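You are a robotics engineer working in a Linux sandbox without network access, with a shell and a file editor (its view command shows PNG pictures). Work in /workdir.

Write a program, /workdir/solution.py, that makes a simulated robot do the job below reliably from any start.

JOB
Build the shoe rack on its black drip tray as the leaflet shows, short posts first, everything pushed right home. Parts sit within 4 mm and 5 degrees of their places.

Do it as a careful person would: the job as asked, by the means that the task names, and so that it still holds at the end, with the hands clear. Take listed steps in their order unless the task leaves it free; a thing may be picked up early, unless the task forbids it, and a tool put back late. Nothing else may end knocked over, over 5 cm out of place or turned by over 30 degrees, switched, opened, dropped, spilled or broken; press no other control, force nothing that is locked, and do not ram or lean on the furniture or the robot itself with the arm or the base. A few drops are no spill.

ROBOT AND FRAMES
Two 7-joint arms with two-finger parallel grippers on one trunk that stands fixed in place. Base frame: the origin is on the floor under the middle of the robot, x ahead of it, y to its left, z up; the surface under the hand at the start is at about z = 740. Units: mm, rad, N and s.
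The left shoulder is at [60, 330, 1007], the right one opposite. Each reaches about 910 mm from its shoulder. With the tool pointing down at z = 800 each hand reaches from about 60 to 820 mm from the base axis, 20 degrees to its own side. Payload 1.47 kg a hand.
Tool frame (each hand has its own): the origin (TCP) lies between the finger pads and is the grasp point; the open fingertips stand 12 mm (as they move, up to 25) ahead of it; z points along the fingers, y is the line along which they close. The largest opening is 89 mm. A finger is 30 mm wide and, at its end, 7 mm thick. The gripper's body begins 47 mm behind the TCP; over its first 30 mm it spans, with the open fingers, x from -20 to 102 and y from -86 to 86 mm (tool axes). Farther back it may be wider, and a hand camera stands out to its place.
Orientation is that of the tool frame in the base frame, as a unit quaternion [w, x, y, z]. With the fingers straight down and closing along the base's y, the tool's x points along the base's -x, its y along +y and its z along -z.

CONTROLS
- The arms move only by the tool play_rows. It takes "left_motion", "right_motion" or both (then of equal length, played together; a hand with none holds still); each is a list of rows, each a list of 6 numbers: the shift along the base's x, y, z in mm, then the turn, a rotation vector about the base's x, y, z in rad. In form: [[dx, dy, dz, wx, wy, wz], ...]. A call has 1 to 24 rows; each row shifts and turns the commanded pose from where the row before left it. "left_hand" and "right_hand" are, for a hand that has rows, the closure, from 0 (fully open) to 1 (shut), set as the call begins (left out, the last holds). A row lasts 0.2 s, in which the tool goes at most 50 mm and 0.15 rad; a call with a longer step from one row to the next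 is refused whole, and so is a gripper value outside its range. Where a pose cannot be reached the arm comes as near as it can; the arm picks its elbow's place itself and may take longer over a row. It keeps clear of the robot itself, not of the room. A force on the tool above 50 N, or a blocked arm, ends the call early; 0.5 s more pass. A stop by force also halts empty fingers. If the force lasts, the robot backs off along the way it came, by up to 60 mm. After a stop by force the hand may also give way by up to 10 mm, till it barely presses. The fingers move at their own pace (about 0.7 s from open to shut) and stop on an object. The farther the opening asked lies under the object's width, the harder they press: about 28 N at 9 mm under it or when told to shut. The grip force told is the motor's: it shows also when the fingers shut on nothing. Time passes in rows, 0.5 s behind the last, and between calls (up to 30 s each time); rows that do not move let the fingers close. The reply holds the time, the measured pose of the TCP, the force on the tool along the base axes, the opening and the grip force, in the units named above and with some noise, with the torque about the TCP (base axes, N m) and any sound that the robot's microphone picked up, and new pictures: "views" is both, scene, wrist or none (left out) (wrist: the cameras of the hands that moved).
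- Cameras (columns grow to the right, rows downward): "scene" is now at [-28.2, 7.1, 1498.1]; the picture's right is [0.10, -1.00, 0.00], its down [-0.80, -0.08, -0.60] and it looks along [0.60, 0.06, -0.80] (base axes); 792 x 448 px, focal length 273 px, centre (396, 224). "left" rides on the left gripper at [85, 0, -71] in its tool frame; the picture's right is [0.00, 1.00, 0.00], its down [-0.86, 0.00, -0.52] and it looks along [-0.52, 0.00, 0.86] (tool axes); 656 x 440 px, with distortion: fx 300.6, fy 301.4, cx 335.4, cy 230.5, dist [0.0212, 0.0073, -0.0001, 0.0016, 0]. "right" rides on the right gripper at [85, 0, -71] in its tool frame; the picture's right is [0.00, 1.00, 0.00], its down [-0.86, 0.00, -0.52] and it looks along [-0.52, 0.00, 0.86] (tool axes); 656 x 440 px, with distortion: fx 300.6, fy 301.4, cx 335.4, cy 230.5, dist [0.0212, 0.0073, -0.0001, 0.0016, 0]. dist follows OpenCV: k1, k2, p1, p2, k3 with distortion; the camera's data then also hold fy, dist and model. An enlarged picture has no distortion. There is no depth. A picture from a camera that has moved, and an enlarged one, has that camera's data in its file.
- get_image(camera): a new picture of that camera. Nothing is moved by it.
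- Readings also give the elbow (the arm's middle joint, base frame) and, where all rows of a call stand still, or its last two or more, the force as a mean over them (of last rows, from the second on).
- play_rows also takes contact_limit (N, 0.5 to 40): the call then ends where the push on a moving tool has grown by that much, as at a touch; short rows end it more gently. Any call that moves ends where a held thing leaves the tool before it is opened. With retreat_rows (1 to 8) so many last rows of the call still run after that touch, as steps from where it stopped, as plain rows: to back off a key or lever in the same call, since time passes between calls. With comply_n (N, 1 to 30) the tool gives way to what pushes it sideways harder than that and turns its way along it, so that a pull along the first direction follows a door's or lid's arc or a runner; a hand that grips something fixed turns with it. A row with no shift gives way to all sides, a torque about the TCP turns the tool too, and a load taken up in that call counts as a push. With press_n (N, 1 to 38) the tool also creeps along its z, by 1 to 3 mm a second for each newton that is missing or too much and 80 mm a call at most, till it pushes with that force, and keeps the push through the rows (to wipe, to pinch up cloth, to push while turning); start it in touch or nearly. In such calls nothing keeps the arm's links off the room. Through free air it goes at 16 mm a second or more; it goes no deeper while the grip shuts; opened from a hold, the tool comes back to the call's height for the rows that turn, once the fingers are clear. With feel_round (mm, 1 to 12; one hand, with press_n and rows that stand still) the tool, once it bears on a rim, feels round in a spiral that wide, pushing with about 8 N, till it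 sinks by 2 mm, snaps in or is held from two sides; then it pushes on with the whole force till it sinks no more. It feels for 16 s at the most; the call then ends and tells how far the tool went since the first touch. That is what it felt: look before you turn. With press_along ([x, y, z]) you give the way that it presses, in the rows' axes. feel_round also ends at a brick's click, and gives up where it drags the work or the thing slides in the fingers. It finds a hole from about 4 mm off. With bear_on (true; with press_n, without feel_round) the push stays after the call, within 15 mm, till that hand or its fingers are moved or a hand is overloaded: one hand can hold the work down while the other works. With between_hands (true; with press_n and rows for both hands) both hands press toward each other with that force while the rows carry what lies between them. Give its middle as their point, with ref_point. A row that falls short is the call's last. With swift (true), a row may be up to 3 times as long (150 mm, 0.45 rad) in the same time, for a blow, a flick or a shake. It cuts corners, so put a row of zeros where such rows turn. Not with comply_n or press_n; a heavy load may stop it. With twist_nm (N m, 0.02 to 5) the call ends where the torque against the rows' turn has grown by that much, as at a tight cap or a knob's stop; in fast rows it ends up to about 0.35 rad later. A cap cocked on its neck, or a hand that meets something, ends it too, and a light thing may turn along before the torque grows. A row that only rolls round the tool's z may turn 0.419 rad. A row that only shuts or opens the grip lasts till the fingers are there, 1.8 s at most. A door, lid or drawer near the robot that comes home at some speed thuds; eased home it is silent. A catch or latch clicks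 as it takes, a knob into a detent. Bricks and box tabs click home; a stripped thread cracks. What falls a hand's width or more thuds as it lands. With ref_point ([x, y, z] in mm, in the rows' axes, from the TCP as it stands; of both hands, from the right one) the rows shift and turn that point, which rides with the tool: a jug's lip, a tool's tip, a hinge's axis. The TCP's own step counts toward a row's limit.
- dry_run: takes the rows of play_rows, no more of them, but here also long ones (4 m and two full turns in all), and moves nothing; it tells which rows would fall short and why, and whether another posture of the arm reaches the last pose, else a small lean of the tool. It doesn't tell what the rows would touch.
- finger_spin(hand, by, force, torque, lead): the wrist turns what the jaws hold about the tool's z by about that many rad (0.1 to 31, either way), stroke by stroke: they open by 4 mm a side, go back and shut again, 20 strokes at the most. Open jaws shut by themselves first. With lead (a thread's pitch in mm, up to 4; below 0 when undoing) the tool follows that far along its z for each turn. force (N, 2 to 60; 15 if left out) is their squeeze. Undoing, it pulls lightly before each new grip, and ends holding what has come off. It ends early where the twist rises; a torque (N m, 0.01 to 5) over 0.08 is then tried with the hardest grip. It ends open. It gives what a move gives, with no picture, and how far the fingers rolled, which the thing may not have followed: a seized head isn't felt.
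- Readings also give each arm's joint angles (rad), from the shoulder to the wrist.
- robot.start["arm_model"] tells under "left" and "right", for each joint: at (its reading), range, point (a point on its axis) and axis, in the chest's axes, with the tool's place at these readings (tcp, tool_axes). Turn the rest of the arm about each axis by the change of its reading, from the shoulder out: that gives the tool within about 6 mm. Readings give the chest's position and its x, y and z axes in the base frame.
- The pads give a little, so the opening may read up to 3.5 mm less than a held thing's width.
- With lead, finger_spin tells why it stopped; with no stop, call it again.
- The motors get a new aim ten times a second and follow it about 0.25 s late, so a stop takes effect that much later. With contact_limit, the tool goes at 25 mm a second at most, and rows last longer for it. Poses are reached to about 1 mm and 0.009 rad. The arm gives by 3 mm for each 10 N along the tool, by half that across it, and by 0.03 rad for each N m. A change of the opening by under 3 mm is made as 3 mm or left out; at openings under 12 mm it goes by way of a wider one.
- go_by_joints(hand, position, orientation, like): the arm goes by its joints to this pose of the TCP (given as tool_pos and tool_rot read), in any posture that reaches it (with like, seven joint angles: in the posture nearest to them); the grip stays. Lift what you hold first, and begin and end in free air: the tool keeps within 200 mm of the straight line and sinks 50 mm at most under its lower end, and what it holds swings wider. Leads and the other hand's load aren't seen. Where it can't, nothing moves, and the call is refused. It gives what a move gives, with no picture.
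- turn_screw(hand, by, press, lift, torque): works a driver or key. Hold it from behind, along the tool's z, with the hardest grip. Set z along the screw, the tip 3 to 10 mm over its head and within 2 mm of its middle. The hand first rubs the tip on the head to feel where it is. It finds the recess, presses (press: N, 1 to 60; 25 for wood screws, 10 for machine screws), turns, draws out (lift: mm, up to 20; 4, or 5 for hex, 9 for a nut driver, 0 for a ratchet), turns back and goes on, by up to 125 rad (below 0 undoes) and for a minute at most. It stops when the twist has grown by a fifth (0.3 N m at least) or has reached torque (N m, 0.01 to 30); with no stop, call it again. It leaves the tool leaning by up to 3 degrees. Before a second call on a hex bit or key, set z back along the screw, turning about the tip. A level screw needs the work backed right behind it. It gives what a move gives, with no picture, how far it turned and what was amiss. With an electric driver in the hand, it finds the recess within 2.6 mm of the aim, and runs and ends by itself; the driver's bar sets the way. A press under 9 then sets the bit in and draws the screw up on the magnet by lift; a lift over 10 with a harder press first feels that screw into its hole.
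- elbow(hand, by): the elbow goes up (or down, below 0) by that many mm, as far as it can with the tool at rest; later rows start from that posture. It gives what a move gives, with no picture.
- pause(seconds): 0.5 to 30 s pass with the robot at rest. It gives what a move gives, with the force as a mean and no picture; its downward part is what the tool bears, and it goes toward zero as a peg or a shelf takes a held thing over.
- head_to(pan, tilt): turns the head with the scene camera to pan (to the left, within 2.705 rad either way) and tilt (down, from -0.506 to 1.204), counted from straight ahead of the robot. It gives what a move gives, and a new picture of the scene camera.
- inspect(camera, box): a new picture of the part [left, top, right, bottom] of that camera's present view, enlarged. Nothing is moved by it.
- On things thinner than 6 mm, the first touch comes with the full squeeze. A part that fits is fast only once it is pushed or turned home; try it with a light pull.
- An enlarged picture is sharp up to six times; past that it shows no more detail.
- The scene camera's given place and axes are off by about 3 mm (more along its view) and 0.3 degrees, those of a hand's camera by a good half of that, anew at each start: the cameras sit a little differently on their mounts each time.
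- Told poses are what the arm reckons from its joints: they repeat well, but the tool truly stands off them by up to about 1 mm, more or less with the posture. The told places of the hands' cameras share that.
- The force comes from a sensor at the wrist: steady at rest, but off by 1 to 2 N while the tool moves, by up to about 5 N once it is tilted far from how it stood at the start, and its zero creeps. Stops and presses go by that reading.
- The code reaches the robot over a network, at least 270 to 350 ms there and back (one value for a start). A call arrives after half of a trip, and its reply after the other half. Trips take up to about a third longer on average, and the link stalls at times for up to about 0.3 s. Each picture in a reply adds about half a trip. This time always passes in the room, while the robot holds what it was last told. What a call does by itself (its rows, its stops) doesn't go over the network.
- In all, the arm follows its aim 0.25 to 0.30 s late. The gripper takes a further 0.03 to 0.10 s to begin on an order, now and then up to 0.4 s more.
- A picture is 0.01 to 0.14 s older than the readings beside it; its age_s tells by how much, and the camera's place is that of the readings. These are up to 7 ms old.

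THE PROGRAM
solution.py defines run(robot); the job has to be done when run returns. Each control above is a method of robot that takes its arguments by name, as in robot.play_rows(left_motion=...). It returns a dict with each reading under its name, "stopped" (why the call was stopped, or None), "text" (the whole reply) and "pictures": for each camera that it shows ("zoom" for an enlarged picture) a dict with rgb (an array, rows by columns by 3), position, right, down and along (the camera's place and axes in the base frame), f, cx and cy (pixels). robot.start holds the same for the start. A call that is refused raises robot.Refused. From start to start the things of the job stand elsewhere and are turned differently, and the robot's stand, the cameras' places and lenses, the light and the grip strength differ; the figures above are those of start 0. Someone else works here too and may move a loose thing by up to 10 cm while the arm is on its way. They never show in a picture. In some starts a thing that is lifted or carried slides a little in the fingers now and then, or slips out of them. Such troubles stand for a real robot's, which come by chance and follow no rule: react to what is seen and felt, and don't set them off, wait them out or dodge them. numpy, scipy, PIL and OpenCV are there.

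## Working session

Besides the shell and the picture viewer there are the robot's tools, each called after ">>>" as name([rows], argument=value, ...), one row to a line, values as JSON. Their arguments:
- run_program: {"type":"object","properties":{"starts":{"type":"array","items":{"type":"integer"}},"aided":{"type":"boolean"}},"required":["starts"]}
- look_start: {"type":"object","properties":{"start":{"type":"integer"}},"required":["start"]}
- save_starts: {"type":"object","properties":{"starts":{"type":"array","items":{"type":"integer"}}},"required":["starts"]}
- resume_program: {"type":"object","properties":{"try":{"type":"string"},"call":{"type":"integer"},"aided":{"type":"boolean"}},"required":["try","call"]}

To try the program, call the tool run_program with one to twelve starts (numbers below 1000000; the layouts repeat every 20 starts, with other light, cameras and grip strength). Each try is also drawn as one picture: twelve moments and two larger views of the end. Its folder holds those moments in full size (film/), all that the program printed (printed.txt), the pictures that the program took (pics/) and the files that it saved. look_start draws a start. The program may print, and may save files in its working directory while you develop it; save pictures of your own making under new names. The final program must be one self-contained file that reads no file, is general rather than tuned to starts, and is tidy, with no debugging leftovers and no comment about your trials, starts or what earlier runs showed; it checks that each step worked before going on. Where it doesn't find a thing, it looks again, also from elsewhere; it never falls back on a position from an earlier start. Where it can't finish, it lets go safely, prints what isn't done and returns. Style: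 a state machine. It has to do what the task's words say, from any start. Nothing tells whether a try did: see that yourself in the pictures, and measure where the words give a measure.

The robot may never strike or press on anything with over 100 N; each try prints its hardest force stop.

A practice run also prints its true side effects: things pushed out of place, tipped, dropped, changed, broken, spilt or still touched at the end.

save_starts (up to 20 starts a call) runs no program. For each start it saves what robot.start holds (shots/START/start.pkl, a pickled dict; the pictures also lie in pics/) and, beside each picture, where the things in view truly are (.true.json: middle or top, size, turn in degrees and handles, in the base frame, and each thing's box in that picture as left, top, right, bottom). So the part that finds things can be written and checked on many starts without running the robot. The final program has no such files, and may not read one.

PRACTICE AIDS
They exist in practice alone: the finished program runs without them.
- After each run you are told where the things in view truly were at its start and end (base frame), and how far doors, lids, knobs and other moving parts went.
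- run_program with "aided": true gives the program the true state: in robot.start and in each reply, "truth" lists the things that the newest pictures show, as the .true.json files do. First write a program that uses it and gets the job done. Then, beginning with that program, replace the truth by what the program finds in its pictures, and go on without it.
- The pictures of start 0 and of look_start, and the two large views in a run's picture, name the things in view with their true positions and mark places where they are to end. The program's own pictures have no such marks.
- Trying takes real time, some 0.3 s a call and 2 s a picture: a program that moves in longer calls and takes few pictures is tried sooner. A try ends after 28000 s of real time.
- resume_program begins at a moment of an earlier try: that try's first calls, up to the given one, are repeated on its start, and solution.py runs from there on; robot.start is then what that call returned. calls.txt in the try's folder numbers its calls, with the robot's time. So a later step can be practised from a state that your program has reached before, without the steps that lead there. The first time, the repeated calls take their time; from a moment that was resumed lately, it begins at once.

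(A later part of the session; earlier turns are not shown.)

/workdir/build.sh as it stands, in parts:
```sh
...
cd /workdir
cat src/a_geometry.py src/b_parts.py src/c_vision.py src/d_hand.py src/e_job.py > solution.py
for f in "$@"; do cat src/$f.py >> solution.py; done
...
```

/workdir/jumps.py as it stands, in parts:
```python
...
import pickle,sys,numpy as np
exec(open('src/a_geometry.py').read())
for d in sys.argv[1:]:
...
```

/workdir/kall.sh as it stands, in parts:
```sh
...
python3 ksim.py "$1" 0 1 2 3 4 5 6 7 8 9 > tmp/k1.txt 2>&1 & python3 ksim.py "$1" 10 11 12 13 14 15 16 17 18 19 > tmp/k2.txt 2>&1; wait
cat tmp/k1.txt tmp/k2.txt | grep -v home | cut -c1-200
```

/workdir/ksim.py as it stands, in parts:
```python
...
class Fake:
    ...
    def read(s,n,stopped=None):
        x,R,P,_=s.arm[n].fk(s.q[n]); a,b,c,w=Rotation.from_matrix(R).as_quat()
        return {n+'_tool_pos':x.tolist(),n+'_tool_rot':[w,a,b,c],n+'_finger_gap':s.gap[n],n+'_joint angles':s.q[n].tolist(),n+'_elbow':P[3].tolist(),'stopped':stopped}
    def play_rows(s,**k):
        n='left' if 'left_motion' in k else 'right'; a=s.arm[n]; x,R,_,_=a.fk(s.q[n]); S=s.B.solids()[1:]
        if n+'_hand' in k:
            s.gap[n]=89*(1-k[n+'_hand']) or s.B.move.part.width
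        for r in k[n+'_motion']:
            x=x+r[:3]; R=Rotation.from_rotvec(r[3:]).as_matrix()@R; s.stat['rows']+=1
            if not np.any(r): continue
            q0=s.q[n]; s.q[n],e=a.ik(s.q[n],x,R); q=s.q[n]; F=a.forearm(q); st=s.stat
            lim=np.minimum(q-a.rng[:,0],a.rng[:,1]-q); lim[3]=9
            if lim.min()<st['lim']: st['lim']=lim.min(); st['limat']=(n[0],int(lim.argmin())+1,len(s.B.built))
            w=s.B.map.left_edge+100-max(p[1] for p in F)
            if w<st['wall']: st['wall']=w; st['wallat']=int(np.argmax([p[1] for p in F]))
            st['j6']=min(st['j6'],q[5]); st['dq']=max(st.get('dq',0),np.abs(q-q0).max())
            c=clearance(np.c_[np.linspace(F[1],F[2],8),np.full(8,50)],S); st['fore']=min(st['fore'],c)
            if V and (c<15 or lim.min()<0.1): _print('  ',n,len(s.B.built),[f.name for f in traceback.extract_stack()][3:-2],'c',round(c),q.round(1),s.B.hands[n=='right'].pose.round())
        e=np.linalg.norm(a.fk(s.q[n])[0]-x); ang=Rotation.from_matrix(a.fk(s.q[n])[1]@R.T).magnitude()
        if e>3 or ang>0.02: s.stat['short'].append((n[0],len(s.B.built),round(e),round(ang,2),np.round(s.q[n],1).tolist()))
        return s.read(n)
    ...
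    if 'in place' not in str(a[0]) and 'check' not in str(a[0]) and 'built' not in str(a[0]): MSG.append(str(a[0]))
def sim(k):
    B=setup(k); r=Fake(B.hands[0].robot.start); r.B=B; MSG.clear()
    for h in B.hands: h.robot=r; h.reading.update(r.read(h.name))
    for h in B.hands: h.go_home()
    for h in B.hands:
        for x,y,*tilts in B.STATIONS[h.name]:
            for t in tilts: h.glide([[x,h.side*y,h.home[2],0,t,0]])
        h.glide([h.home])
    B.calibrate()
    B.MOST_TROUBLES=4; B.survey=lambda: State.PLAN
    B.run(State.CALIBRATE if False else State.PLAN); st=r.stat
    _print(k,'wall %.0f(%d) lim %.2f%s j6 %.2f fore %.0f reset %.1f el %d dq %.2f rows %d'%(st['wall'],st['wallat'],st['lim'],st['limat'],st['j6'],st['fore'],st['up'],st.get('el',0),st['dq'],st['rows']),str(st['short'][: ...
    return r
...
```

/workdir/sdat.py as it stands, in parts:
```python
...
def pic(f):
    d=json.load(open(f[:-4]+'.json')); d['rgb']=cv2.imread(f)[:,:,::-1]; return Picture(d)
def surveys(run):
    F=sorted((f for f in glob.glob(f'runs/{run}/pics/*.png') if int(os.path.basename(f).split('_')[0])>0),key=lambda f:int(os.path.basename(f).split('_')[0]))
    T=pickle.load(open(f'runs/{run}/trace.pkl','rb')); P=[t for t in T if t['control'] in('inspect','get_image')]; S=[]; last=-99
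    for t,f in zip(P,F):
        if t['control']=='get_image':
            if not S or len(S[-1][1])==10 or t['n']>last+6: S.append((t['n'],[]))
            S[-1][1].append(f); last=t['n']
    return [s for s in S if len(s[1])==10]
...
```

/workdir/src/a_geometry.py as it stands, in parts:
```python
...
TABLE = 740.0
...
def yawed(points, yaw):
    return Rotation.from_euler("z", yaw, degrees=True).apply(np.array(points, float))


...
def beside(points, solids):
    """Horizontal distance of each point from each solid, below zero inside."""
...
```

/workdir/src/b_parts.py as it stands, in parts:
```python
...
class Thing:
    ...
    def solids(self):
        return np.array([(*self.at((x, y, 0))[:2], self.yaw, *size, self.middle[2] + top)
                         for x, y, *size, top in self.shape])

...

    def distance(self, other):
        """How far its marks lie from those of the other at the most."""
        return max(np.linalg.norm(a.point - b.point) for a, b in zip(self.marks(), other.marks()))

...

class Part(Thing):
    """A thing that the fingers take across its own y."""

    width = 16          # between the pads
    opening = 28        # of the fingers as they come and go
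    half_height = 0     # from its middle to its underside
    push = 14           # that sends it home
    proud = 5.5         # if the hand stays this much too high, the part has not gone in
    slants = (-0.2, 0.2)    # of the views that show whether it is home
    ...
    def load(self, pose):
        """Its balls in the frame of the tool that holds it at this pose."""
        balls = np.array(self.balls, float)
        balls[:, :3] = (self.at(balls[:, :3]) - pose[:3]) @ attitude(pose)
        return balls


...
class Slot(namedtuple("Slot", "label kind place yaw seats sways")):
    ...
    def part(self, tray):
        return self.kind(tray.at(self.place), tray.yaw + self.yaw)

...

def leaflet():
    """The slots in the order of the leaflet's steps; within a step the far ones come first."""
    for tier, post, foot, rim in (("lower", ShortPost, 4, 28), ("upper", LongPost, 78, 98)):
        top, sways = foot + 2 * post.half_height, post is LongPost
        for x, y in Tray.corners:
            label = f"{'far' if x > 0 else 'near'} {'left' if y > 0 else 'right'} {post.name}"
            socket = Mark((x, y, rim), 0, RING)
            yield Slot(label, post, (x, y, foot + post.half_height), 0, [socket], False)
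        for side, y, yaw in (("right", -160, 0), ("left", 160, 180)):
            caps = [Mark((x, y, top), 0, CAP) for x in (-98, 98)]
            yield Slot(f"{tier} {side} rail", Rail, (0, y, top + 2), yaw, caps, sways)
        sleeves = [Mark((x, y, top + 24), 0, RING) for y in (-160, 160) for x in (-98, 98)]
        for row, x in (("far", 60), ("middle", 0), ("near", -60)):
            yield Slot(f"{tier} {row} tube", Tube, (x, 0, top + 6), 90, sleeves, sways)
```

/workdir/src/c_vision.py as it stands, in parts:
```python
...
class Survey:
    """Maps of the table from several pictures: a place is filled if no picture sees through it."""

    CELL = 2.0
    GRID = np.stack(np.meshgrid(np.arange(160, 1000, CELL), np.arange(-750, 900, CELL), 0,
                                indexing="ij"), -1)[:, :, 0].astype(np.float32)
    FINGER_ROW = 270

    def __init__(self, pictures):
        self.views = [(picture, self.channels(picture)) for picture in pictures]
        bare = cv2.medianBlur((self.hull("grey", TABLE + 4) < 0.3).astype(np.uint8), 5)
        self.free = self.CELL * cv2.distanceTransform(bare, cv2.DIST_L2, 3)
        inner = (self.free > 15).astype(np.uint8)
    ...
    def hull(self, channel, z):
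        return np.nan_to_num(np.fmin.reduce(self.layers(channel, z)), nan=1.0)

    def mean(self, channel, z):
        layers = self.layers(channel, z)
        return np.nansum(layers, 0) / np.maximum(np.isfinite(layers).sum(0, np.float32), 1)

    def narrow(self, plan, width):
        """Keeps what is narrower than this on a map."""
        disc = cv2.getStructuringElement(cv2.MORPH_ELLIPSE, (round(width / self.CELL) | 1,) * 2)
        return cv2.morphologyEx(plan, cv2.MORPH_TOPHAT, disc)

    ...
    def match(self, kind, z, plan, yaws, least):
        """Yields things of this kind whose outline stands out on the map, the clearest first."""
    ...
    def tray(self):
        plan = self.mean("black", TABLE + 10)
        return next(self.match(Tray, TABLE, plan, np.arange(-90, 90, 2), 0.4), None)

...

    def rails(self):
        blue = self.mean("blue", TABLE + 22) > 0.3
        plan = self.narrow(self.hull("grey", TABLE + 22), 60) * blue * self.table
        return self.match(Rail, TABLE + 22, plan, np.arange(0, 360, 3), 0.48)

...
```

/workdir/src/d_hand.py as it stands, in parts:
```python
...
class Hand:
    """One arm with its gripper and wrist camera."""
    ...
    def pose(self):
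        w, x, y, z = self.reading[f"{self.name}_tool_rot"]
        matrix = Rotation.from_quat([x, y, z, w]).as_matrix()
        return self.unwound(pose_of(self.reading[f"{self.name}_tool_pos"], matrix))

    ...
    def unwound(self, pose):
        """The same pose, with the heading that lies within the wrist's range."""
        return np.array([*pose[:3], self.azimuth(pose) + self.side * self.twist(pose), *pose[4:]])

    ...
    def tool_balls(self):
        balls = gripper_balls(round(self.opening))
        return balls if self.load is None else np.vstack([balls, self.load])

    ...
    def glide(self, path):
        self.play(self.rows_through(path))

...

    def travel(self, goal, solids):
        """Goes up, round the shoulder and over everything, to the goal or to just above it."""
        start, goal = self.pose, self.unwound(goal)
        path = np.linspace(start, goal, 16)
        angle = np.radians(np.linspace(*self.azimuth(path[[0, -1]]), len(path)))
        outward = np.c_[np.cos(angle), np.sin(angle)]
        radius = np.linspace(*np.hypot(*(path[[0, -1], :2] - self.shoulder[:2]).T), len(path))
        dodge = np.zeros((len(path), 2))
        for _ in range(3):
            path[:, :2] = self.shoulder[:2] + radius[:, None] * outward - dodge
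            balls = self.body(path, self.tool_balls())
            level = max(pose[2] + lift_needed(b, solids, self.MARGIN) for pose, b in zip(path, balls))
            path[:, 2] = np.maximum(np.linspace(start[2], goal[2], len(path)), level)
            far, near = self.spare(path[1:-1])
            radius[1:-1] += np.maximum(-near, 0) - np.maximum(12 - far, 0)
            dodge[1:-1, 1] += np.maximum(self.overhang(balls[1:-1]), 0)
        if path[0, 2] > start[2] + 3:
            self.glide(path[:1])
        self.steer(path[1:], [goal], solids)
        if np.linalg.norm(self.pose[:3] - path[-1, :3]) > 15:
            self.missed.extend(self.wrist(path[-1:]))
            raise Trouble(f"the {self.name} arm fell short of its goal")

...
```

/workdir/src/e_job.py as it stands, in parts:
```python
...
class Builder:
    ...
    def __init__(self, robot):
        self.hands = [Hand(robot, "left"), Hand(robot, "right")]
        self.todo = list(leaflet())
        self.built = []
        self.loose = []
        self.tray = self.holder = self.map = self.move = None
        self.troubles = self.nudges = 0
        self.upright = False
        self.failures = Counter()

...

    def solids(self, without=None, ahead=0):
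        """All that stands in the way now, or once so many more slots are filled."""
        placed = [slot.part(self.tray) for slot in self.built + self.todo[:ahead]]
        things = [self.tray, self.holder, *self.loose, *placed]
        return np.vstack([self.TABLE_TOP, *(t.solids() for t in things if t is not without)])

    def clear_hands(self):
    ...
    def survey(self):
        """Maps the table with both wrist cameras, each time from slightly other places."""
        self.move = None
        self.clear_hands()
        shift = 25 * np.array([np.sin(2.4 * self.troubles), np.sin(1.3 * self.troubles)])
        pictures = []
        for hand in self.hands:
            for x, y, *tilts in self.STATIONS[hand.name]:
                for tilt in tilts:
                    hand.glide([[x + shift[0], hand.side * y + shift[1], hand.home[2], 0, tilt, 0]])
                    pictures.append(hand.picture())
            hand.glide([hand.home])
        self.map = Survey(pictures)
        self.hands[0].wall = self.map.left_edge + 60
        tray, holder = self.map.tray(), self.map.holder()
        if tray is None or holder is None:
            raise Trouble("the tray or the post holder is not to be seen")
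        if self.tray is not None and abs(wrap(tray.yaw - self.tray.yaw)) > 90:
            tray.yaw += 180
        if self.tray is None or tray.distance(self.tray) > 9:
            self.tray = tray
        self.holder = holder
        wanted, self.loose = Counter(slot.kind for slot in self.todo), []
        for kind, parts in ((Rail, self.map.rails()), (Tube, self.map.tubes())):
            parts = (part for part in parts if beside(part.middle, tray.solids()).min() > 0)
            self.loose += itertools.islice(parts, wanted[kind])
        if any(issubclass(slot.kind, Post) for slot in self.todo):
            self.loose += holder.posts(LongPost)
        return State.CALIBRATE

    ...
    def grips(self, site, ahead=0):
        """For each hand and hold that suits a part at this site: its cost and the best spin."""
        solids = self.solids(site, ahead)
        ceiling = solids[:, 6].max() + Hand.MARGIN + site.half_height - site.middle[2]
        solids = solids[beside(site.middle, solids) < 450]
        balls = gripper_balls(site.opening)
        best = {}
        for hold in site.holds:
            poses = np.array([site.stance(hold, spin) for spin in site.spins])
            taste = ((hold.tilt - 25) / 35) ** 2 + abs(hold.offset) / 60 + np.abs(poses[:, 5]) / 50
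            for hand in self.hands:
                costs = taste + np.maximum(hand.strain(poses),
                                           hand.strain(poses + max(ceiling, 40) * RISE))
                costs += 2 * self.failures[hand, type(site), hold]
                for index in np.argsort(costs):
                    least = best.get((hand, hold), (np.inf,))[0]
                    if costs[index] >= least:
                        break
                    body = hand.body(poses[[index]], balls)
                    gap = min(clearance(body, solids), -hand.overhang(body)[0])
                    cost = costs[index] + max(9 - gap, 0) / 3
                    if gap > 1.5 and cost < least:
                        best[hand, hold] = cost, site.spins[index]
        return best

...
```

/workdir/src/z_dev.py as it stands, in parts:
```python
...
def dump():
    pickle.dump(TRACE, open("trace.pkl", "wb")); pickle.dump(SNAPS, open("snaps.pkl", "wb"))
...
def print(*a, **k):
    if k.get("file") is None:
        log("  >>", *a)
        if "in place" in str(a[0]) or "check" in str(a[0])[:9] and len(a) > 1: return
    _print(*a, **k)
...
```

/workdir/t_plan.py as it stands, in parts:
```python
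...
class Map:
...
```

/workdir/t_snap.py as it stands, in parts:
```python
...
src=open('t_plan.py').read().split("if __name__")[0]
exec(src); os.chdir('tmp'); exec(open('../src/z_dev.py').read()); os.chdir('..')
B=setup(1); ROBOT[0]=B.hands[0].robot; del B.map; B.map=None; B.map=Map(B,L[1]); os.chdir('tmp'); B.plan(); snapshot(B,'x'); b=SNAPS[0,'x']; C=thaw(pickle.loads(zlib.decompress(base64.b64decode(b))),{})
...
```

View /workdir/tmp/a.png

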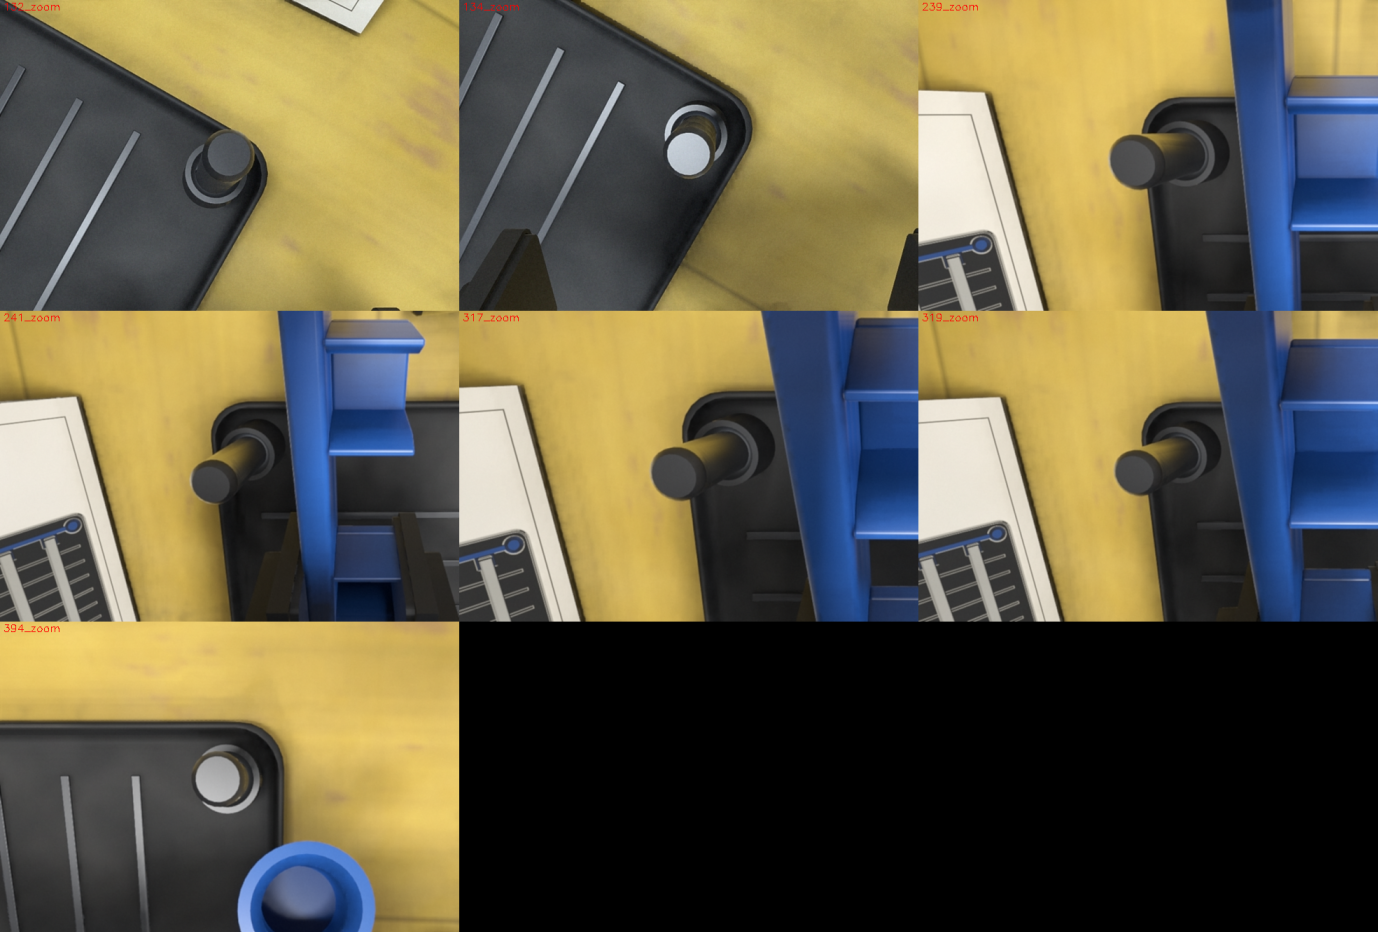

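```bash
cd /workdir; python3 - <<'E'
def sub(f,a,b):
    s=open(f).read(); assert a and s.count(a)==1,(f,a,s.count(a)); open(f,'w').write(s.replace(a,b))
sub('src/b_parts.py','''class Part(Thing):''','''class Leaflet(Thing):
    """The card that leans back on its stand. Its place is the middle of its lower edge."""

    name = "leaflet"
    shape = tuple((95 + x / 2, 0, 95 - x / 2, 208, 1, 2 * x + 32) for x in range(0, 135, 15))


class Spool(Thing):
    name = "spool of thread"
    shape = ((0, 0, 0, 0, 30, 110),)


class Part(Thing):''')
sub('src/b_parts.py','def leaflet():','def all_slots():')
sub('src/e_job.py','list(leaflet())','list(all_slots())')
sub('src/c_vision.py','''    def rails(self):''','''    def bystanders(self):
        """The things on the table that are no part of the job."""
        filled, black = (self.table * self.hull(name, TABLE + 4) for name in ("grey", "black"))
        cards = self.match(Leaflet, TABLE, filled * (black < 0.5), np.arange(-30, 31, 2), 0.35)
        spools = self.match(Spool, TABLE, self.narrow(black, 90), [0], 0.45)
        return [*itertools.islice(cards, 1), *spools]

    def rails(self):''')
E
cat > t_by.py <<'E'
from sdat import *
import sys,time
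out={}
for r in sorted(os.listdir('runs')):
    if int(r[:3])<16: continue
    for n,fs in surveys(r)[:2]:
        S=Survey([pic(f) for f in fs]); t0=time.time(); b=S.bystanders(); 
        print(r,n,'%.1fs'%(time.time()-t0),[(t.name[:5],*t.middle[:2].round().astype(int).tolist(),t.yaw,round(float(t.score),2)) for t in b],flush=True)
        if b: out.setdefault(int(r.split('start')[1])%20,[(type(t).__name__,t.middle,t.yaw) for t in b])
pickle.dump(out,open('tmp/by.pkl','wb'))
E
python3 t_by.py; cat t_plan.py | head -50
```

```text
016_start10 4 2.7s [('leafl', 956, 132, -4.0, 0.44), ('spool', 998, 484, 0.0, 0.59)]
016_start10 214 2.3s [('leafl', 956, 132, -4.0, 0.42), ('spool', 998, 484, 0.0, 0.61)]
016_start12 4 2.3s [('leafl', 872, 70, -2.0, 0.43), ('spool', 998, 482, 0.0, 0.62)]
016_start12 191 2.4s [('leafl', 872, 68, -2.0, 0.45), ('spool', 998, 480, 0.0, 0.58)]
016_start13 4 2.1s [('leafl', 714, 108, 0.0, 0.6), ('spool', 906, 530, 0.0, 0.63)]
016_start13 582 2.2s [('leafl', 712, 108, 0.0, 0.59), ('spool', 906, 530, 0.0, 0.62), ('spool', 494, -26, 0.0, 0.52)]
016_start18 4 2.2s [('leafl', 812, 176, -2.0, 0.48), ('spool', 958, 636, 0.0, 0.52)]
016_start18 588 2.3s [('leafl', 810, 176, -2.0, 0.49), ('spool', 960, 636, 0.0, 0.55)]
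016_start3 4 2.6s [('leafl', 746, -86, -2.0, 0.55), ('spool', 902, 484, 0.0, 0.66)]
016_start4 4 2.5s [('leafl', 872, 118, 0.0, 0.43), ('spool', 998, 540, 0.0, 0.52)]
016_start5 4 2.5s [('leafl', 936, 196, -6.0, 0.39)]
016_start5 482 2.2s [('leafl', 870, 176, 6.0, 0.38), ('spool', 694, 74, 0.0, 0.49)]
016_start7 4 2.2s [('leafl', 828, 200, 0.0, 0.49), ('spool', 998, 630, 0.0, 0.55)]
016_start7 625 2.3s [('leafl', 828, 200, 0.0, 0.46), ('spool', 998, 630, 0.0, 0.51), ('spool', 736, 222, 0.0, 0.48)]
017_start10 4 2.2s [('leafl', 956, 132, -4.0, 0.44), ('spool', 998, 484, 0.0, 0.58)]
017_start11 4 2.2s [('leafl', 746, 130, 2.0, 0.56), ('spool', 958, 532, 0.0, 0.58)]
017_start11 331 2.2s [('leafl', 746, 130, 2.0, 0.57), ('spool', 958, 534, 0.0, 0.59)]
017_start12 4 2.2s [('leafl', 872, 70, -2.0, 0.43), ('spool', 998, 482, 0.0, 0.62)]
017_start12 323 2.1s [('leafl', 936, 62, 2.0, 0.44), ('spool', 998, 480, 0.0, 0.58)]
017_start14 4 2.1s [('leafl', 724, -36, 0.0, 0.57), ('spool', 902, 532, 0.0, 0.58)]
017_start6 4 2.1s [('leafl', 992, 244, -4.0, 0.49), ('spool', 952, 634, 0.0, 0.57)]
017_start6 239 2.1s [('leafl', 814, 232, 4.0, 0.51), ('spool', 952, 634, 0.0, 0.58)]
017_start7 4 2.1s [('leafl', 828, 200, 0.0, 0.5), ('spool', 998, 630, 0.0, 0.53)]
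017_start8 4 2.3s [('leafl', 794, 156, 4.0, 0.51), ('spool', 954, 578, 0.0, 0.57)]
017_start8 190 2.1s [('leafl', 794, 156, 4.0, 0.52), ('spool', 956, 580, 0.0, 0.58)]
017_start9 4 2.1s [('leafl', 862, 122, 0.0, 0.49), ('spool', 998, 576, 0.0, 0.66)]
017_start9 581 2.0s [('leafl', 862, 122, 0.0, 0.49), ('spool', 998, 576, 0.0, 0.63), ('spool', 722, 134, 0.0, 0.54), ('spool', 554, 130, 0.0, 0.51), ('spool', 716, 82, 0.0, 0.47)]
018_start0 4 2.1s [('leafl', 738, 148, 2.0, 0.54), ('spool', 958, 580, 0.0, 0.49)]
018_start0 532 2.0s [('leafl', 738, 148, 2.0, 0.5), ('spool', 958, 582, 0.0, 0.5)]
018_start11 4 2.0s [('leafl', 746, 130, 2.0, 0.56), ('spool', 956, 534, 0.0, 0.57)]
018_start12 4 2.0s [('leafl', 872, 70, -2.0, 0.44), ('spool', 998, 482, 0.0, 0.61)]
018_start15 4 2.0s [('leafl', 762, 242, -8.0, 0.48), ('spool', 956, 580, 0.0, 0.6)]
018_start15 522 2.1s [('leafl', 762, 242, -8.0, 0.48), ('spool', 958, 582, 0.0, 0.62)]
018_start16 4 2.1s [('leafl', 760, 120, 6.0, 0.6), ('spool', 906, 580, 0.0, 0.59), ('spool', 488, 242, 0.0, 0.46)]
018_start16 214 1.9s [('leafl', 760, 120, 6.0, 0.61), ('spool', 906, 580, 0.0, 0.6)]
018_start17 4 2.1s [('leafl', 694, 86, 2.0, 0.58), ('spool', 852, 530, 0.0, 0.57)]
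018_start17 212 2.3s [('leafl', 584, -370, 18.0, 0.38), ('spool', 852, 530, 0.0, 0.56)]
018_start2 4 2.1s [('leafl', 704, 38, 4.0, 0.58), ('spool', 854, 634, 0.0, 0.59)]
018_start2 529 2.0s [('leafl', 704, 38, 4.0, 0.57), ('spool', 854, 634, 0.0, 0.59)]
018_start9 4 2.0s [('leafl', 862, 122, 0.0, 0.49), ('spool', 998, 576, 0.0, 0.67)]
import pickle,time,sys
exec(''.join(open(f'src/{n}.py').read() for n in('a_geometry','b_parts','c_vision','d_hand','e_job')))
L=pickle.load(open('tmp/layouts.pkl','rb'))
class Rb: pass
class Map:
    def __init__(s,B,T):
        s.left_edge=max(628,max(t['centre'][1] for t in T if 'rail' in t['name'])+68); s.S=B.solids()[1:]; s.x0=B.holder.middle[0]-50; s.leaf=B.tray.at((143,0,0))
    def room(s,P):
        d=min(beside(P,s.S).min(),(s.left_edge-P[:,1]).min(),(P[:,0]-s.x0).min())
        return min(d,beside(P,np.array([[s.leaf[0]+150,s.leaf[1],0,150,200,0,0]])).min())
def setup(k):
    T=L[k]; r=Rb(); r.start=pickle.load(open(f'shots/{k}/start.pkl','rb')); B=Builder(r); g=lambda n:[t for t in T if n in t['name']]
    t=g('tray')[0]; B.tray=Tray([*t['centre'][:2],740],t['yaw']+90)
    P=np.array([t['centre'] for t in g('post')]); B.holder=Holder([*P.mean(0)[:2],740],g('post')[0]['yaw'])
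    B.loose=[ShortPost(t['centre']) for t in g('short')]+[LongPost(t['centre']) for t in g('long')]
    B.loose+=[Rail(t['centre']-yawed((4.5,0,0),t['yaw']),t['yaw']-90) for t in g('rail')]
    t=max(g('tube'),key=lambda t:t['centre'][1]); B.loose+=[Tube(t['centre']+yawed((0,-43*i,0),t['yaw']),t['yaw']) for i in range(6)]
    B.map=Map(B,T); B.hands[0].wall=B.map.left_edge+60; return B
if __name__=='__main__':
  for k in map(int,sys.argv[1:]):
    B=setup(k); t0=time.time(); o=[]
    while B.todo:
        try: B.plan()
        except Trouble as e: o.append(str(e)); break
        m=B.move; h=m.hand; a=m.part.stance(m.hold,m.take); b=m.goal.stance(m.hold,m.put); note=''
        try:
            h.reading[h.name+'_finger_gap']=89; h.load=None
            for mk in m.part.marks(): h.viewpoint(mk.point,a,B.solids(),(0,0),True)
            B.loose.remove(m.part); h.load=m.part.load(a); h.reading[h.name+'_finger_gap']=m.part.width
            if m.slot:
                w=0
                for mk in m.slot.marks(B.tray):
                    try: v=h.viewpoint(mk.point,b,B.solids(),(0,0),True)
                    except Unseen: note+=' nv'; continue
                    note+=''; e=v[:3]+attitude(v)@h.mount-mk.point; w=max(w,np.hypot(*e[:2])/e[2])
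                if w>.45: note+=f' slant{w:.1f}'
        except Trouble as e: note=' NOVIEW'
        o.append(f"{m.part.name.split()[-1][0] if m.slot else 'STAGE'}{h.name[0].upper()}{m.cost:.0f}"+(f"[{m.hold.tilt},{m.hold.offset},{h.twist(a):.0f}>{h.twist(b):.0f}]" if m.cost>3.5 else '')+note)
        if m.slot: B.built.append(B.todo.pop(0))
        else: B.loose.append(m.goal)
    print(k,f'{time.time()-t0:.0f}s',*o,flush=True)
```

```bash
cd /workdir; cat > ed.py <<'E'
def sub(f,a,b):
    f=f if '/' in f or '.' in f else {'a':'src/a_geometry.py','b':'src/b_parts.py','c':'src/c_vision.py','d':'src/d_hand.py','e':'src/e_job.py','z':'src/z_dev.py'}[f]
    s=open(f).read(); assert a and s.count(a)==1,(f,a,s.count(a)); open(f,'w').write(s.replace(a,b))
E
python3 - <<'E'
from ed import sub
sub('c','np.arange(160, 1000, CELL)','np.arange(160, 1120, CELL)')
sub('c','[0], 0.45)','[0], 0.4)')
sub('t_by.py','b=S.bystanders(); ','tr=S.tray(); b=[t for t in S.bystanders() if beside(t.middle,tr.solids()).min()>0]; ')
sub('t_by.py',"if int(r[:3])<16: continue","if int(r[:3])<16 and r!='012_start1' or r[:3]=='016' and r[9:] in('10','12','7'): continue")
E
python3 t_by.py | cut -c1-130
```

```text
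Traceback (most recent call last):
  File "/workdir/t_by.py", line 6, in <module>
    for n,fs in surveys(r)[:2]:
                ~~~~~~~^^^
  File "/workdir/sdat.py", line 8, in surveys
    T=pickle.load(open(f'runs/{run}/trace.pkl','rb')); P=[t for t in T if t['control'] in('inspect','get_image')]; S=[]; last=-99
                  ~~~~^^^^^^^^^^^^^^^^^^^^^^^^^^^^^^
FileNotFoundError: [Errno 2] No such file or directory: 'runs/012_start1/trace.pkl'
```

```bash
cd /workdir; sed -i "s/ and r!='012_start1'//" t_by.py; python3 t_by.py | cut -c1-130 | sed "s/'//g"
```

```text
016_start13 4 5.6s [(leafl, 714, 108, 0.0, 0.6), (spool, 906, 530, 0.0, 0.63)]
016_start13 582 5.0s [(leafl, 712, 108, 0.0, 0.59), (spool, 906, 530, 0.0, 0.62)]
016_start18 4 4.8s [(leafl, 838, 172, 0.0, 0.5), (spool, 960, 636, 0.0, 0.53), (spool, 1002, 670, 0.0, 0.46)]
016_start18 588 5.0s [(leafl, 812, 176, -2.0, 0.53), (spool, 960, 636, 0.0, 0.55)]
016_start3 4 4.9s [(leafl, 746, -86, -2.0, 0.55), (spool, 902, 484, 0.0, 0.66)]
016_start4 4 4.9s [(leafl, 868, 114, 0.0, 0.69), (spool, 1008, 542, 0.0, 0.56)]
016_start5 4 5.0s [(leafl, 874, 180, 2.0, 0.53)]
016_start5 482 4.7s [(leafl, 886, 184, 0.0, 0.45), (spool, 1052, 584, 0.0, 0.53)]
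017_start10 4 4.9s [(leafl, 886, 122, 2.0, 0.47), (spool, 1004, 488, 0.0, 0.56), (spool, 1048, 508, 0.0, 0.45)]
017_start11 4 4.5s [(leafl, 746, 130, 2.0, 0.56), (spool, 958, 532, 0.0, 0.58), (spool, 1002, 560, 0.0, 0.53)]
017_start11 331 4.6s [(leafl, 746, 130, 2.0, 0.57), (spool, 958, 534, 0.0, 0.59)]
017_start12 4 4.9s [(leafl, 872, 66, 0.0, 0.66), (spool, 1004, 484, 0.0, 0.56), (spool, 1048, 504, 0.0, 0.43)]
017_start12 323 4.8s [(leafl, 876, 64, 0.0, 0.63), (spool, 1004, 484, 0.0, 0.56)]
017_start14 4 4.7s [(leafl, 724, -36, 0.0, 0.57), (spool, 902, 532, 0.0, 0.58)]
017_start6 4 5.0s [(leafl, 824, 238, 0.0, 0.61), (spool, 952, 634, 0.0, 0.57), (spool, 996, 670, 0.0, 0.47)]
017_start6 239 4.8s [(leafl, 824, 238, 0.0, 0.63), (spool, 952, 634, 0.0, 0.58)]
017_start7 4 4.9s [(leafl, 878, 198, 2.0, 0.51), (spool, 1006, 634, 0.0, 0.55), (spool, 1044, 664, 0.0, 0.44)]
017_start8 4 5.0s [(leafl, 830, 164, 0.0, 0.54), (spool, 954, 578, 0.0, 0.57), (spool, 998, 608, 0.0, 0.47)]
017_start8 190 5.1s [(leafl, 796, 156, 4.0, 0.56), (spool, 956, 580, 0.0, 0.58)]
017_start9 4 4.9s [(leafl, 872, 122, 0.0, 0.51), (spool, 1002, 578, 0.0, 0.55), (spool, 1044, 604, 0.0, 0.5)]
017_start9 581 5.0s [(leafl, 880, 124, 0.0, 0.53), (spool, 1040, 600, 0.0, 0.53), (spool, 998, 576, 0.0, 0.49)]
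018_start0 4 5.3s [(leafl, 738, 148, 2.0, 0.54), (spool, 958, 580, 0.0, 0.49), (spool, 998, 608, 0.0, 0.44)]
018_start0 532 5.4s [(leafl, 738, 148, 2.0, 0.5), (spool, 958, 582, 0.0, 0.5)]
018_start11 4 5.0s [(leafl, 746, 130, 2.0, 0.56), (spool, 956, 534, 0.0, 0.57), (spool, 1002, 558, 0.0, 0.55)]
018_start12 4 5.0s [(leafl, 872, 66, 0.0, 0.67), (spool, 1004, 484, 0.0, 0.57), (spool, 1048, 504, 0.0, 0.47)]
018_start15 4 5.0s [(leafl, 762, 242, -8.0, 0.48), (spool, 956, 580, 0.0, 0.6), (spool, 998, 608, 0.0, 0.45)]
018_start15 522 5.1s [(leafl, 762, 242, -8.0, 0.48), (spool, 958, 582, 0.0, 0.62)]
018_start16 4 4.9s [(leafl, 760, 120, 6.0, 0.6), (spool, 906, 580, 0.0, 0.59)]
018_start16 214 4.6s [(leafl, 760, 120, 6.0, 0.61), (spool, 906, 580, 0.0, 0.6)]
018_start17 4 5.1s [(leafl, 694, 86, 2.0, 0.58), (spool, 852, 530, 0.0, 0.57)]
018_start17 212 5.2s [(leafl, 584, -370, 18.0, 0.38), (spool, 852, 530, 0.0, 0.56)]
018_start2 4 4.8s [(leafl, 704, 38, 4.0, 0.58), (spool, 854, 634, 0.0, 0.59)]
018_start2 529 4.7s [(leafl, 704, 38, 4.0, 0.57), (spool, 854, 634, 0.0, 0.59)]
018_start9 4 4.9s [(leafl, 874, 122, 0.0, 0.5), (spool, 1002, 578, 0.0, 0.55), (spool, 1044, 604, 0.0, 0.5)]
```

```bash
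cd /workdir; python3 - <<'E'
from ed import sub
sub('c','np.arange(160, 1120, CELL)','np.arange(160, 1000, CELL)')
sub('c','''            score = cv2.filter2D(plan, -1, inside / inside.sum() - around / around.sum())
''','''            kernel = inside / inside.sum() - around / around.sum()
            score = cv2.filter2D(plan, -1, kernel, borderType=cv2.BORDER_REPLICATE)
''')
sub('c','''        filled, black = (self.table * self.hull(name, TABLE + 4) for name in ("grey", "black"))
        cards = self.match(Leaflet, TABLE, filled * (black < 0.5), np.arange(-30, 31, 2), 0.35)
''','''        black = self.hull("black", TABLE + 4) * self.table
        pale = np.maximum(self.hull("grey", TABLE + 4) * (black < 0.5), ~self.table * np.float32(0.8))
        cards = self.match(Leaflet, TABLE, pale, np.arange(-30, 31, 2), 0.35)
''')
E
python3 t_by.py | cut -c1-130 | sed "s/'//g"
```

```text
016_start13 4 4.8s [(leafl, 714, 108, 0.0, 0.6), (spool, 906, 530, 0.0, 0.63)]
016_start13 582 4.6s [(leafl, 712, 108, 0.0, 0.59), (spool, 906, 530, 0.0, 0.62)]
016_start18 4 4.3s [(leafl, 812, 176, -2.0, 0.48), (spool, 960, 636, 0.0, 0.52)]
016_start18 588 4.3s [(leafl, 812, 176, -2.0, 0.51), (spool, 960, 636, 0.0, 0.55)]
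016_start3 4 4.5s [(leafl, 746, -86, -2.0, 0.55), (spool, 902, 484, 0.0, 0.66)]
016_start4 4 4.4s [(leafl, 870, 114, 0.0, 0.4), (spool, 998, 542, 0.0, 0.44)]
016_start5 4 4.7s [(leafl, 870, 174, 6.0, 0.38)]
016_start5 482 5.3s [(leafl, 870, 174, 6.0, 0.38)]
017_start10 4 4.6s [(leafl, 850, 118, 4.0, 0.42), (spool, 998, 486, 0.0, 0.46)]
017_start11 4 4.6s [(leafl, 746, 130, 2.0, 0.56), (spool, 958, 532, 0.0, 0.58)]
017_start11 331 4.4s [(leafl, 746, 130, 2.0, 0.57), (spool, 958, 534, 0.0, 0.59)]
017_start12 4 4.3s [(leafl, 870, 70, -2.0, 0.42), (spool, 998, 482, 0.0, 0.48)]
017_start12 323 4.2s [(leafl, 870, 68, -2.0, 0.45), (spool, 998, 480, 0.0, 0.46)]
017_start14 4 4.2s [(leafl, 724, -36, 0.0, 0.57), (spool, 902, 532, 0.0, 0.58)]
017_start6 4 4.1s [(leafl, 814, 230, 4.0, 0.49), (spool, 952, 634, 0.0, 0.57)]
017_start6 239 4.1s [(leafl, 814, 232, 4.0, 0.51), (spool, 952, 634, 0.0, 0.58)]
017_start7 4 4.0s [(leafl, 828, 200, 0.0, 0.49), (spool, 998, 632, 0.0, 0.43)]
017_start8 4 4.2s [(leafl, 794, 156, 4.0, 0.51), (spool, 954, 578, 0.0, 0.57)]
017_start8 190 3.9s [(leafl, 796, 156, 4.0, 0.53), (spool, 956, 580, 0.0, 0.58)]
017_start9 4 3.9s [(leafl, 862, 122, 0.0, 0.46), (spool, 998, 576, 0.0, 0.49)]
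017_start9 581 3.9s [(leafl, 862, 122, 0.0, 0.48), (spool, 998, 578, 0.0, 0.48)]
018_start0 4 4.2s [(leafl, 738, 148, 2.0, 0.54), (spool, 958, 580, 0.0, 0.49)]
018_start0 532 4.1s [(leafl, 738, 148, 2.0, 0.5), (spool, 958, 582, 0.0, 0.5)]
018_start11 4 3.9s [(leafl, 746, 130, 2.0, 0.56), (spool, 956, 534, 0.0, 0.57)]
018_start12 4 3.9s [(leafl, 870, 70, -2.0, 0.43), (spool, 998, 482, 0.0, 0.48)]
018_start15 4 4.0s [(leafl, 762, 242, -8.0, 0.48), (spool, 956, 580, 0.0, 0.6)]
018_start15 522 4.2s [(leafl, 762, 242, -8.0, 0.48), (spool, 958, 582, 0.0, 0.62)]
018_start16 4 4.3s [(leafl, 758, 120, 6.0, 0.56), (spool, 906, 580, 0.0, 0.59)]
018_start16 214 4.6s [(leafl, 758, 120, 6.0, 0.57), (spool, 906, 580, 0.0, 0.6)]
018_start17 4 4.4s [(leafl, 694, 86, 2.0, 0.58), (spool, 852, 530, 0.0, 0.57)]
018_start17 212 4.4s [(leafl, 584, -370, 18.0, 0.38), (spool, 852, 530, 0.0, 0.56)]
018_start2 4 4.4s [(leafl, 704, 38, 4.0, 0.58), (spool, 854, 634, 0.0, 0.59)]
018_start2 529 4.4s [(leafl, 704, 38, 4.0, 0.57), (spool, 854, 634, 0.0, 0.59)]
018_start9 4 4.2s [(leafl, 862, 122, 0.0, 0.46), (spool, 998, 576, 0.0, 0.5)]
```

```bash
cd /workdir; python3 - <<'E'
from ed import sub
sub('c','''    def bystanders(self):
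        """The things on the table that are no part of the job."""''','''    def bystanders(self, tray):
        """The things on the table that are only in the way."""''')
sub('c','''np.arange(-30, 31, 2), 0.35)
''','''np.arange(-30, 31, 2), 0.3)
        cards = (card for card in cards if card.middle[0] > tray.middle[0])
''')
sub('c','''        return [*itertools.islice(cards, 1), *spools]''','''        return [*itertools.islice(cards, 1), *filter(tray.apart_from, spools)]''')
sub('b','''    def distance(self, other):''','''    def apart_from(self, other):
        return beside(other.middle, self.solids()).min() > 0

    def distance(self, other):''')
sub('e','''            parts = (part for part in parts if beside(part.middle, tray.solids()).min() > 0)
            self.loose += itertools.islice(parts, wanted[kind])
''','''            self.loose += itertools.islice(filter(tray.apart_from, parts), wanted[kind])
''')
sub('e','''        self.holder = holder
''','''        self.holder, self.bystanders = holder, self.map.bystanders(tray)
''')
sub('e','''        self.built = []
        self.loose = []
''','''        self.built, self.loose, self.bystanders = [], [], []
''')
sub('e','''    def solids(self, without=None, ahead=0):
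        """All that stands in the way now, or once so many more slots are filled."""
        placed = [slot.part(self.tray) for slot in self.built + self.todo[:ahead]]
        things = [self.tray, self.holder, *self.loose, *placed]
        return np.vstack([self.TABLE_TOP, *(t.solids() for t in things if t is not without)])
''','''    def kit(self, ahead=0):
        """The things of the job as they stand now, or once so many more slots are filled."""
        placed = [slot.part(self.tray) for slot in self.built + self.todo[:ahead]]
        return [self.tray, self.holder, *self.loose, *placed]

    def solids(self, things=None):
        """All that stands in the way."""
        things = (things or self.kit()) + self.bystanders
        return np.vstack([self.TABLE_TOP, *(thing.solids() for thing in things)])
''')
sub('e','''        solids = self.solids(site, ahead)
        ceiling = solids[:, 6].max() + Hand.MARGIN + site.half_height - site.middle[2]
''','''        others = [thing for thing in self.kit(ahead) if thing is not site]
        highest = max(thing.solids()[:, 6].max() for thing in others)
        ceiling = highest + Hand.MARGIN + site.half_height - site.middle[2]
        solids = self.solids(others)
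''')
sub('d','''    def travel(self, goal, solids):
        """Goes up, round the shoulder and over everything, to the goal or to just above it."""
        start, goal = self.pose, self.unwound(goal)
        path = np.linspace(start, goal, 16)
''','''    def route(self, goal, solids, pull):
        """Poses that lead round the shoulder, drawn in by so much half way, and over everything."""
        start = self.pose
        path = np.linspace(start, goal, 16)
''')
sub('d','''        dodge = np.zeros((len(path), 2))
''','''        radius -= pull * np.sin(np.linspace(0, np.pi, len(path)))
        dodge = np.zeros((len(path), 2))
''')
sub('d','''        if path[0, 2] > start[2] + 3:
            self.glide(path[:1])
''','''        return path

    def travel(self, goal, solids):
        """Goes to the goal or to just above it, rather in front of a tall thing than over it."""
        goal, routes = self.unwound(goal), []
        for pull in (0, 70, 140, 210):
            path = self.route(goal, solids, pull)
            routes.append((path[:, 2].mean() + pull / 3, pull, path))
            if path[:, 2].mean() < (self.pose[2] + goal[2]) / 2 + 25:
                break
        path = min(routes)[2]
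        if path[0, 2] > self.pose[2] + 3:
            self.glide(path[:1])
''')
sub('t_plan.py','''    B.map=Map(B,T);''','''    B.bystanders=[globals()[n](m,y) for n,m,y in BY[k]]
    B.map=Map(B,T);''')
sub('t_plan.py','''class Rb: pass''','''BY=pickle.load(open('tmp/by.pkl','rb'))
BY[1]=[('Leaflet',(705,10,740),0),('Spool',(900,480,740),0)]; BY[19]=[('Leaflet',(735,40,740),0),('Spool',(900,480,740),0)]
class Rb: pass''')
sub('ksim.py','''            st['j6']=''','''            h=s.B.hands[n=='right']; bl=h.tool_balls(); bl=np.c_[x+bl[:,:3]@R.T,bl[:,3]]; lf=s.B.bystanders[0]; lo=yawed(bl[:,:3]-lf.middle,-lf.yaw)
            t=np.clip(lo[:,0]*.447+lo[:,2]*.894,0,302); g=(np.sqrt((lo[:,0]-.447*t)**2+(lo[:,2]-.894*t)**2+np.maximum(abs(lo[:,1])-208,0)**2)-bl[:,3]).min()
            if g<st.get('leaf',1e9): st['leaf']=g; st['leafat']=(n[0],len(s.B.built),[f.name for f in traceback.extract_stack()][4])
            st['j6']=''')
sub('ksim.py',"str(st['short'][:1])[:80],","'leaf %.0f%s'%(st['leaf'],st['leafat']),'pulls',PULLS,str(st['short'][:1])[:80],")
sub('ksim.py',"def sim(k):\n","""PULLS=[]
_route=Hand.route; _steer=Hand.steer; RT={}
def route(s,goal,solids,pull):
    p=_route(s,goal,solids,pull)
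    if pull==0: RT.clear()
    RT[pull]=p; return p
def steer(s,path,onward,solids):
    for pull,p in RT.items():
        if pull and path.base is p and len(path)==15: PULLS.append(f'{s.name[0]}{len(s.robot.B.built)}:{pull}/{RT[0][:,2].mean()-p[:,2].mean():.0f}')
    return _steer(s,path,onward,solids)
Hand.route=route; Hand.steer=steer
def sim(k):
    PULLS.clear()
""")
E
sed -i 's/cut -c1-200/sed "s\/[\\x27 ,]\\+\/ \/g" | cut -c1-260/' kall.sh; cat kall.sh; time ./kall.sh -
```

```text
#!/bin/bash
export OMP_NUM_THREADS=1
python3 ksim.py "$1" 0 1 2 3 4 5 6 7 8 9 > tmp/k1.txt 2>&1 & python3 ksim.py "$1" 10 11 12 13 14 15 16 17 18 19 > tmp/k2.txt 2>&1; wait
cat tmp/k1.txt tmp/k2.txt | grep -v home | sed "s/[\x27 ,]\+/ /g" | cut -c1-260
0 wall 82(1) lim 0.21( r 2 15) j6 0.55 fore 59 reset 0.3 el 5 dq 0.27 rows 2451 leaf 38( l 5 look ) pulls [ r11:70/64 l14:70/47 r17:70/159 ] []
1 wall 69(1) lim 0.20( r 1 6) j6 0.15 fore 75 reset 0.2 el 21 dq 0.33 rows 2430 leaf 37( r 0 fake_sight ) pulls [ r11:70/64 r12:70/49 r15:210/170 ] []
2 wall 111(1) lim 0.20( r 7 8) j6 0.07 fore 39 reset 0.4 el 12 dq 0.38 rows 2476 leaf 21( l 4 look ) pulls [ r3:70/48 r6:70/52 r11:70/68 l14:70/39 ] []
3 wall 69(1) lim 0.19( l 1 13) j6 0.36 fore 78 reset 0.3 el 23 dq 0.31 rows 2418 leaf 78( l 4 look ) pulls [ r11:70/65 r12:70/66 l14:70/65 ] []
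4 wall 78(1) lim 0.23( r 2 15) j6 0.57 fore 68 reset 0.3 el 10 dq 0.29 rows 2476 leaf 123( l 14 rise ) pulls [ l10:140/70 l11:210/107 l14:70/65 r17:210/187 ] []
5 wall 96(1) lim 0.25( l 2 10) j6 0.61 fore 69 reset 0.2 el 1 dq 0.40 rows 2526 leaf 43( l 5 look ) pulls [ l11:140/113 r13:70/110 l14:70/49 r16:70/152 r17:210/172 ] []
6 wall 126(1) lim 0.23( r 2 17) j6 0.56 fore 30 reset 0.5 el 9 dq 0.23 rows 2455 leaf 70( l 5 rise ) pulls [ l11:210/106 l15:70/50 ] []
7 wall 160(2) lim 0.24( l 2 10) j6 0.14 fore 11 reset 0.5 el 5 dq 0.28 rows 2385 leaf 37( l 5 look ) pulls [ r11:70/64 l14:70/36 l15:140/61 ] []
8 wall 75(1) lim 0.33( l 7 13) j6 0.60 fore 73 reset 0.2 el 4 dq 0.26 rows 2454 leaf 36( l 5 look ) pulls [ l14:70/32 ] []
9 wall 109(1) lim 0.21( r 2 6) j6 0.59 fore 66 reset 0.3 el 1 dq 0.27 rows 2270 leaf 70( l 5 look ) pulls [ r17:70/160 ] []
10 wall 69(1) lim 0.31( r 2 17) j6 0.41 fore 71 reset 0.5 el 12 dq 0.28 rows 2548 leaf 40( l 5 rise ) pulls [ l4:70/44 r11:70/50 ] []
11 wall 74(1) lim 0.38( r 2 7) j6 0.39 fore 71 reset 0.2 el 13 dq 0.30 rows 2445 leaf 36( l 4 look ) pulls [ l14:70/43 r15:70/125 r16:210/194 r17:140/220 ] []
12 wall 69(1) lim 0.34( r 2 8) j6 -0.00 fore 66 reset 0.3 el 10 dq 0.31 rows 2600 leaf 73( r 4 look ) pulls [ l10:70/65 r11:70/58 r13:70/84 ] []
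13 wall 72(1) lim 0.22( r 2 16) j6 0.13 fore 72 reset 0.4 el 13 dq 0.29 rows 2274 leaf 29( l 4 look ) pulls [ r11:70/66 l14:70/65 ] []
14 wall 69(1) lim 0.33( r 2 7) j6 -0.09 fore 69 reset 0.3 el 17 dq 0.31 rows 2436 leaf 65( r 15 rise ) pulls [ l14:70/36 ] []
15 wall 79(1) lim 0.22( r 2 6) j6 0.50 fore 63 reset 0.2 el 7 dq 0.28 rows 2417 leaf 64( l 5 look ) pulls [ r11:70/65 l13:70/24 l14:70/60 r16:70/164 r17:70/205 ] []
16 wall 120(1) lim 0.16( r 7 17) j6 0.54 fore 37 reset 0.2 el 6 dq 0.25 rows 2450 leaf 39( l 5 look ) pulls [ r3:70/26 l14:70/35 l15:140/86 r17:140/185 ] []
17 wall 69(1) lim 0.18( r 7 7) j6 0.12 fore 70 reset 0.3 el 27 dq 0.26 rows 2554 leaf 38( l 0 fake_sight ) pulls [ l4:140/160 r8:70/42 r15:70/178 ] []
18 wall 119(1) lim 0.25( l 2 12) j6 0.55 fore 79 reset 0.3 el 1 dq 0.25 rows 2330 leaf 61( l 5 look ) pulls [ r11:70/67 l14:70/39 ] []
19 wall 69(1) lim 0.16( l 1 14) j6 0.28 fore 68 reset 0.2 el 22 dq 0.26 rows 2422 leaf 41( l 4 look ) pulls [ r11:70/51 r12:70/55 ] []
real	5m5.897s
user	10m4.048s
sys	0m0.212s
```

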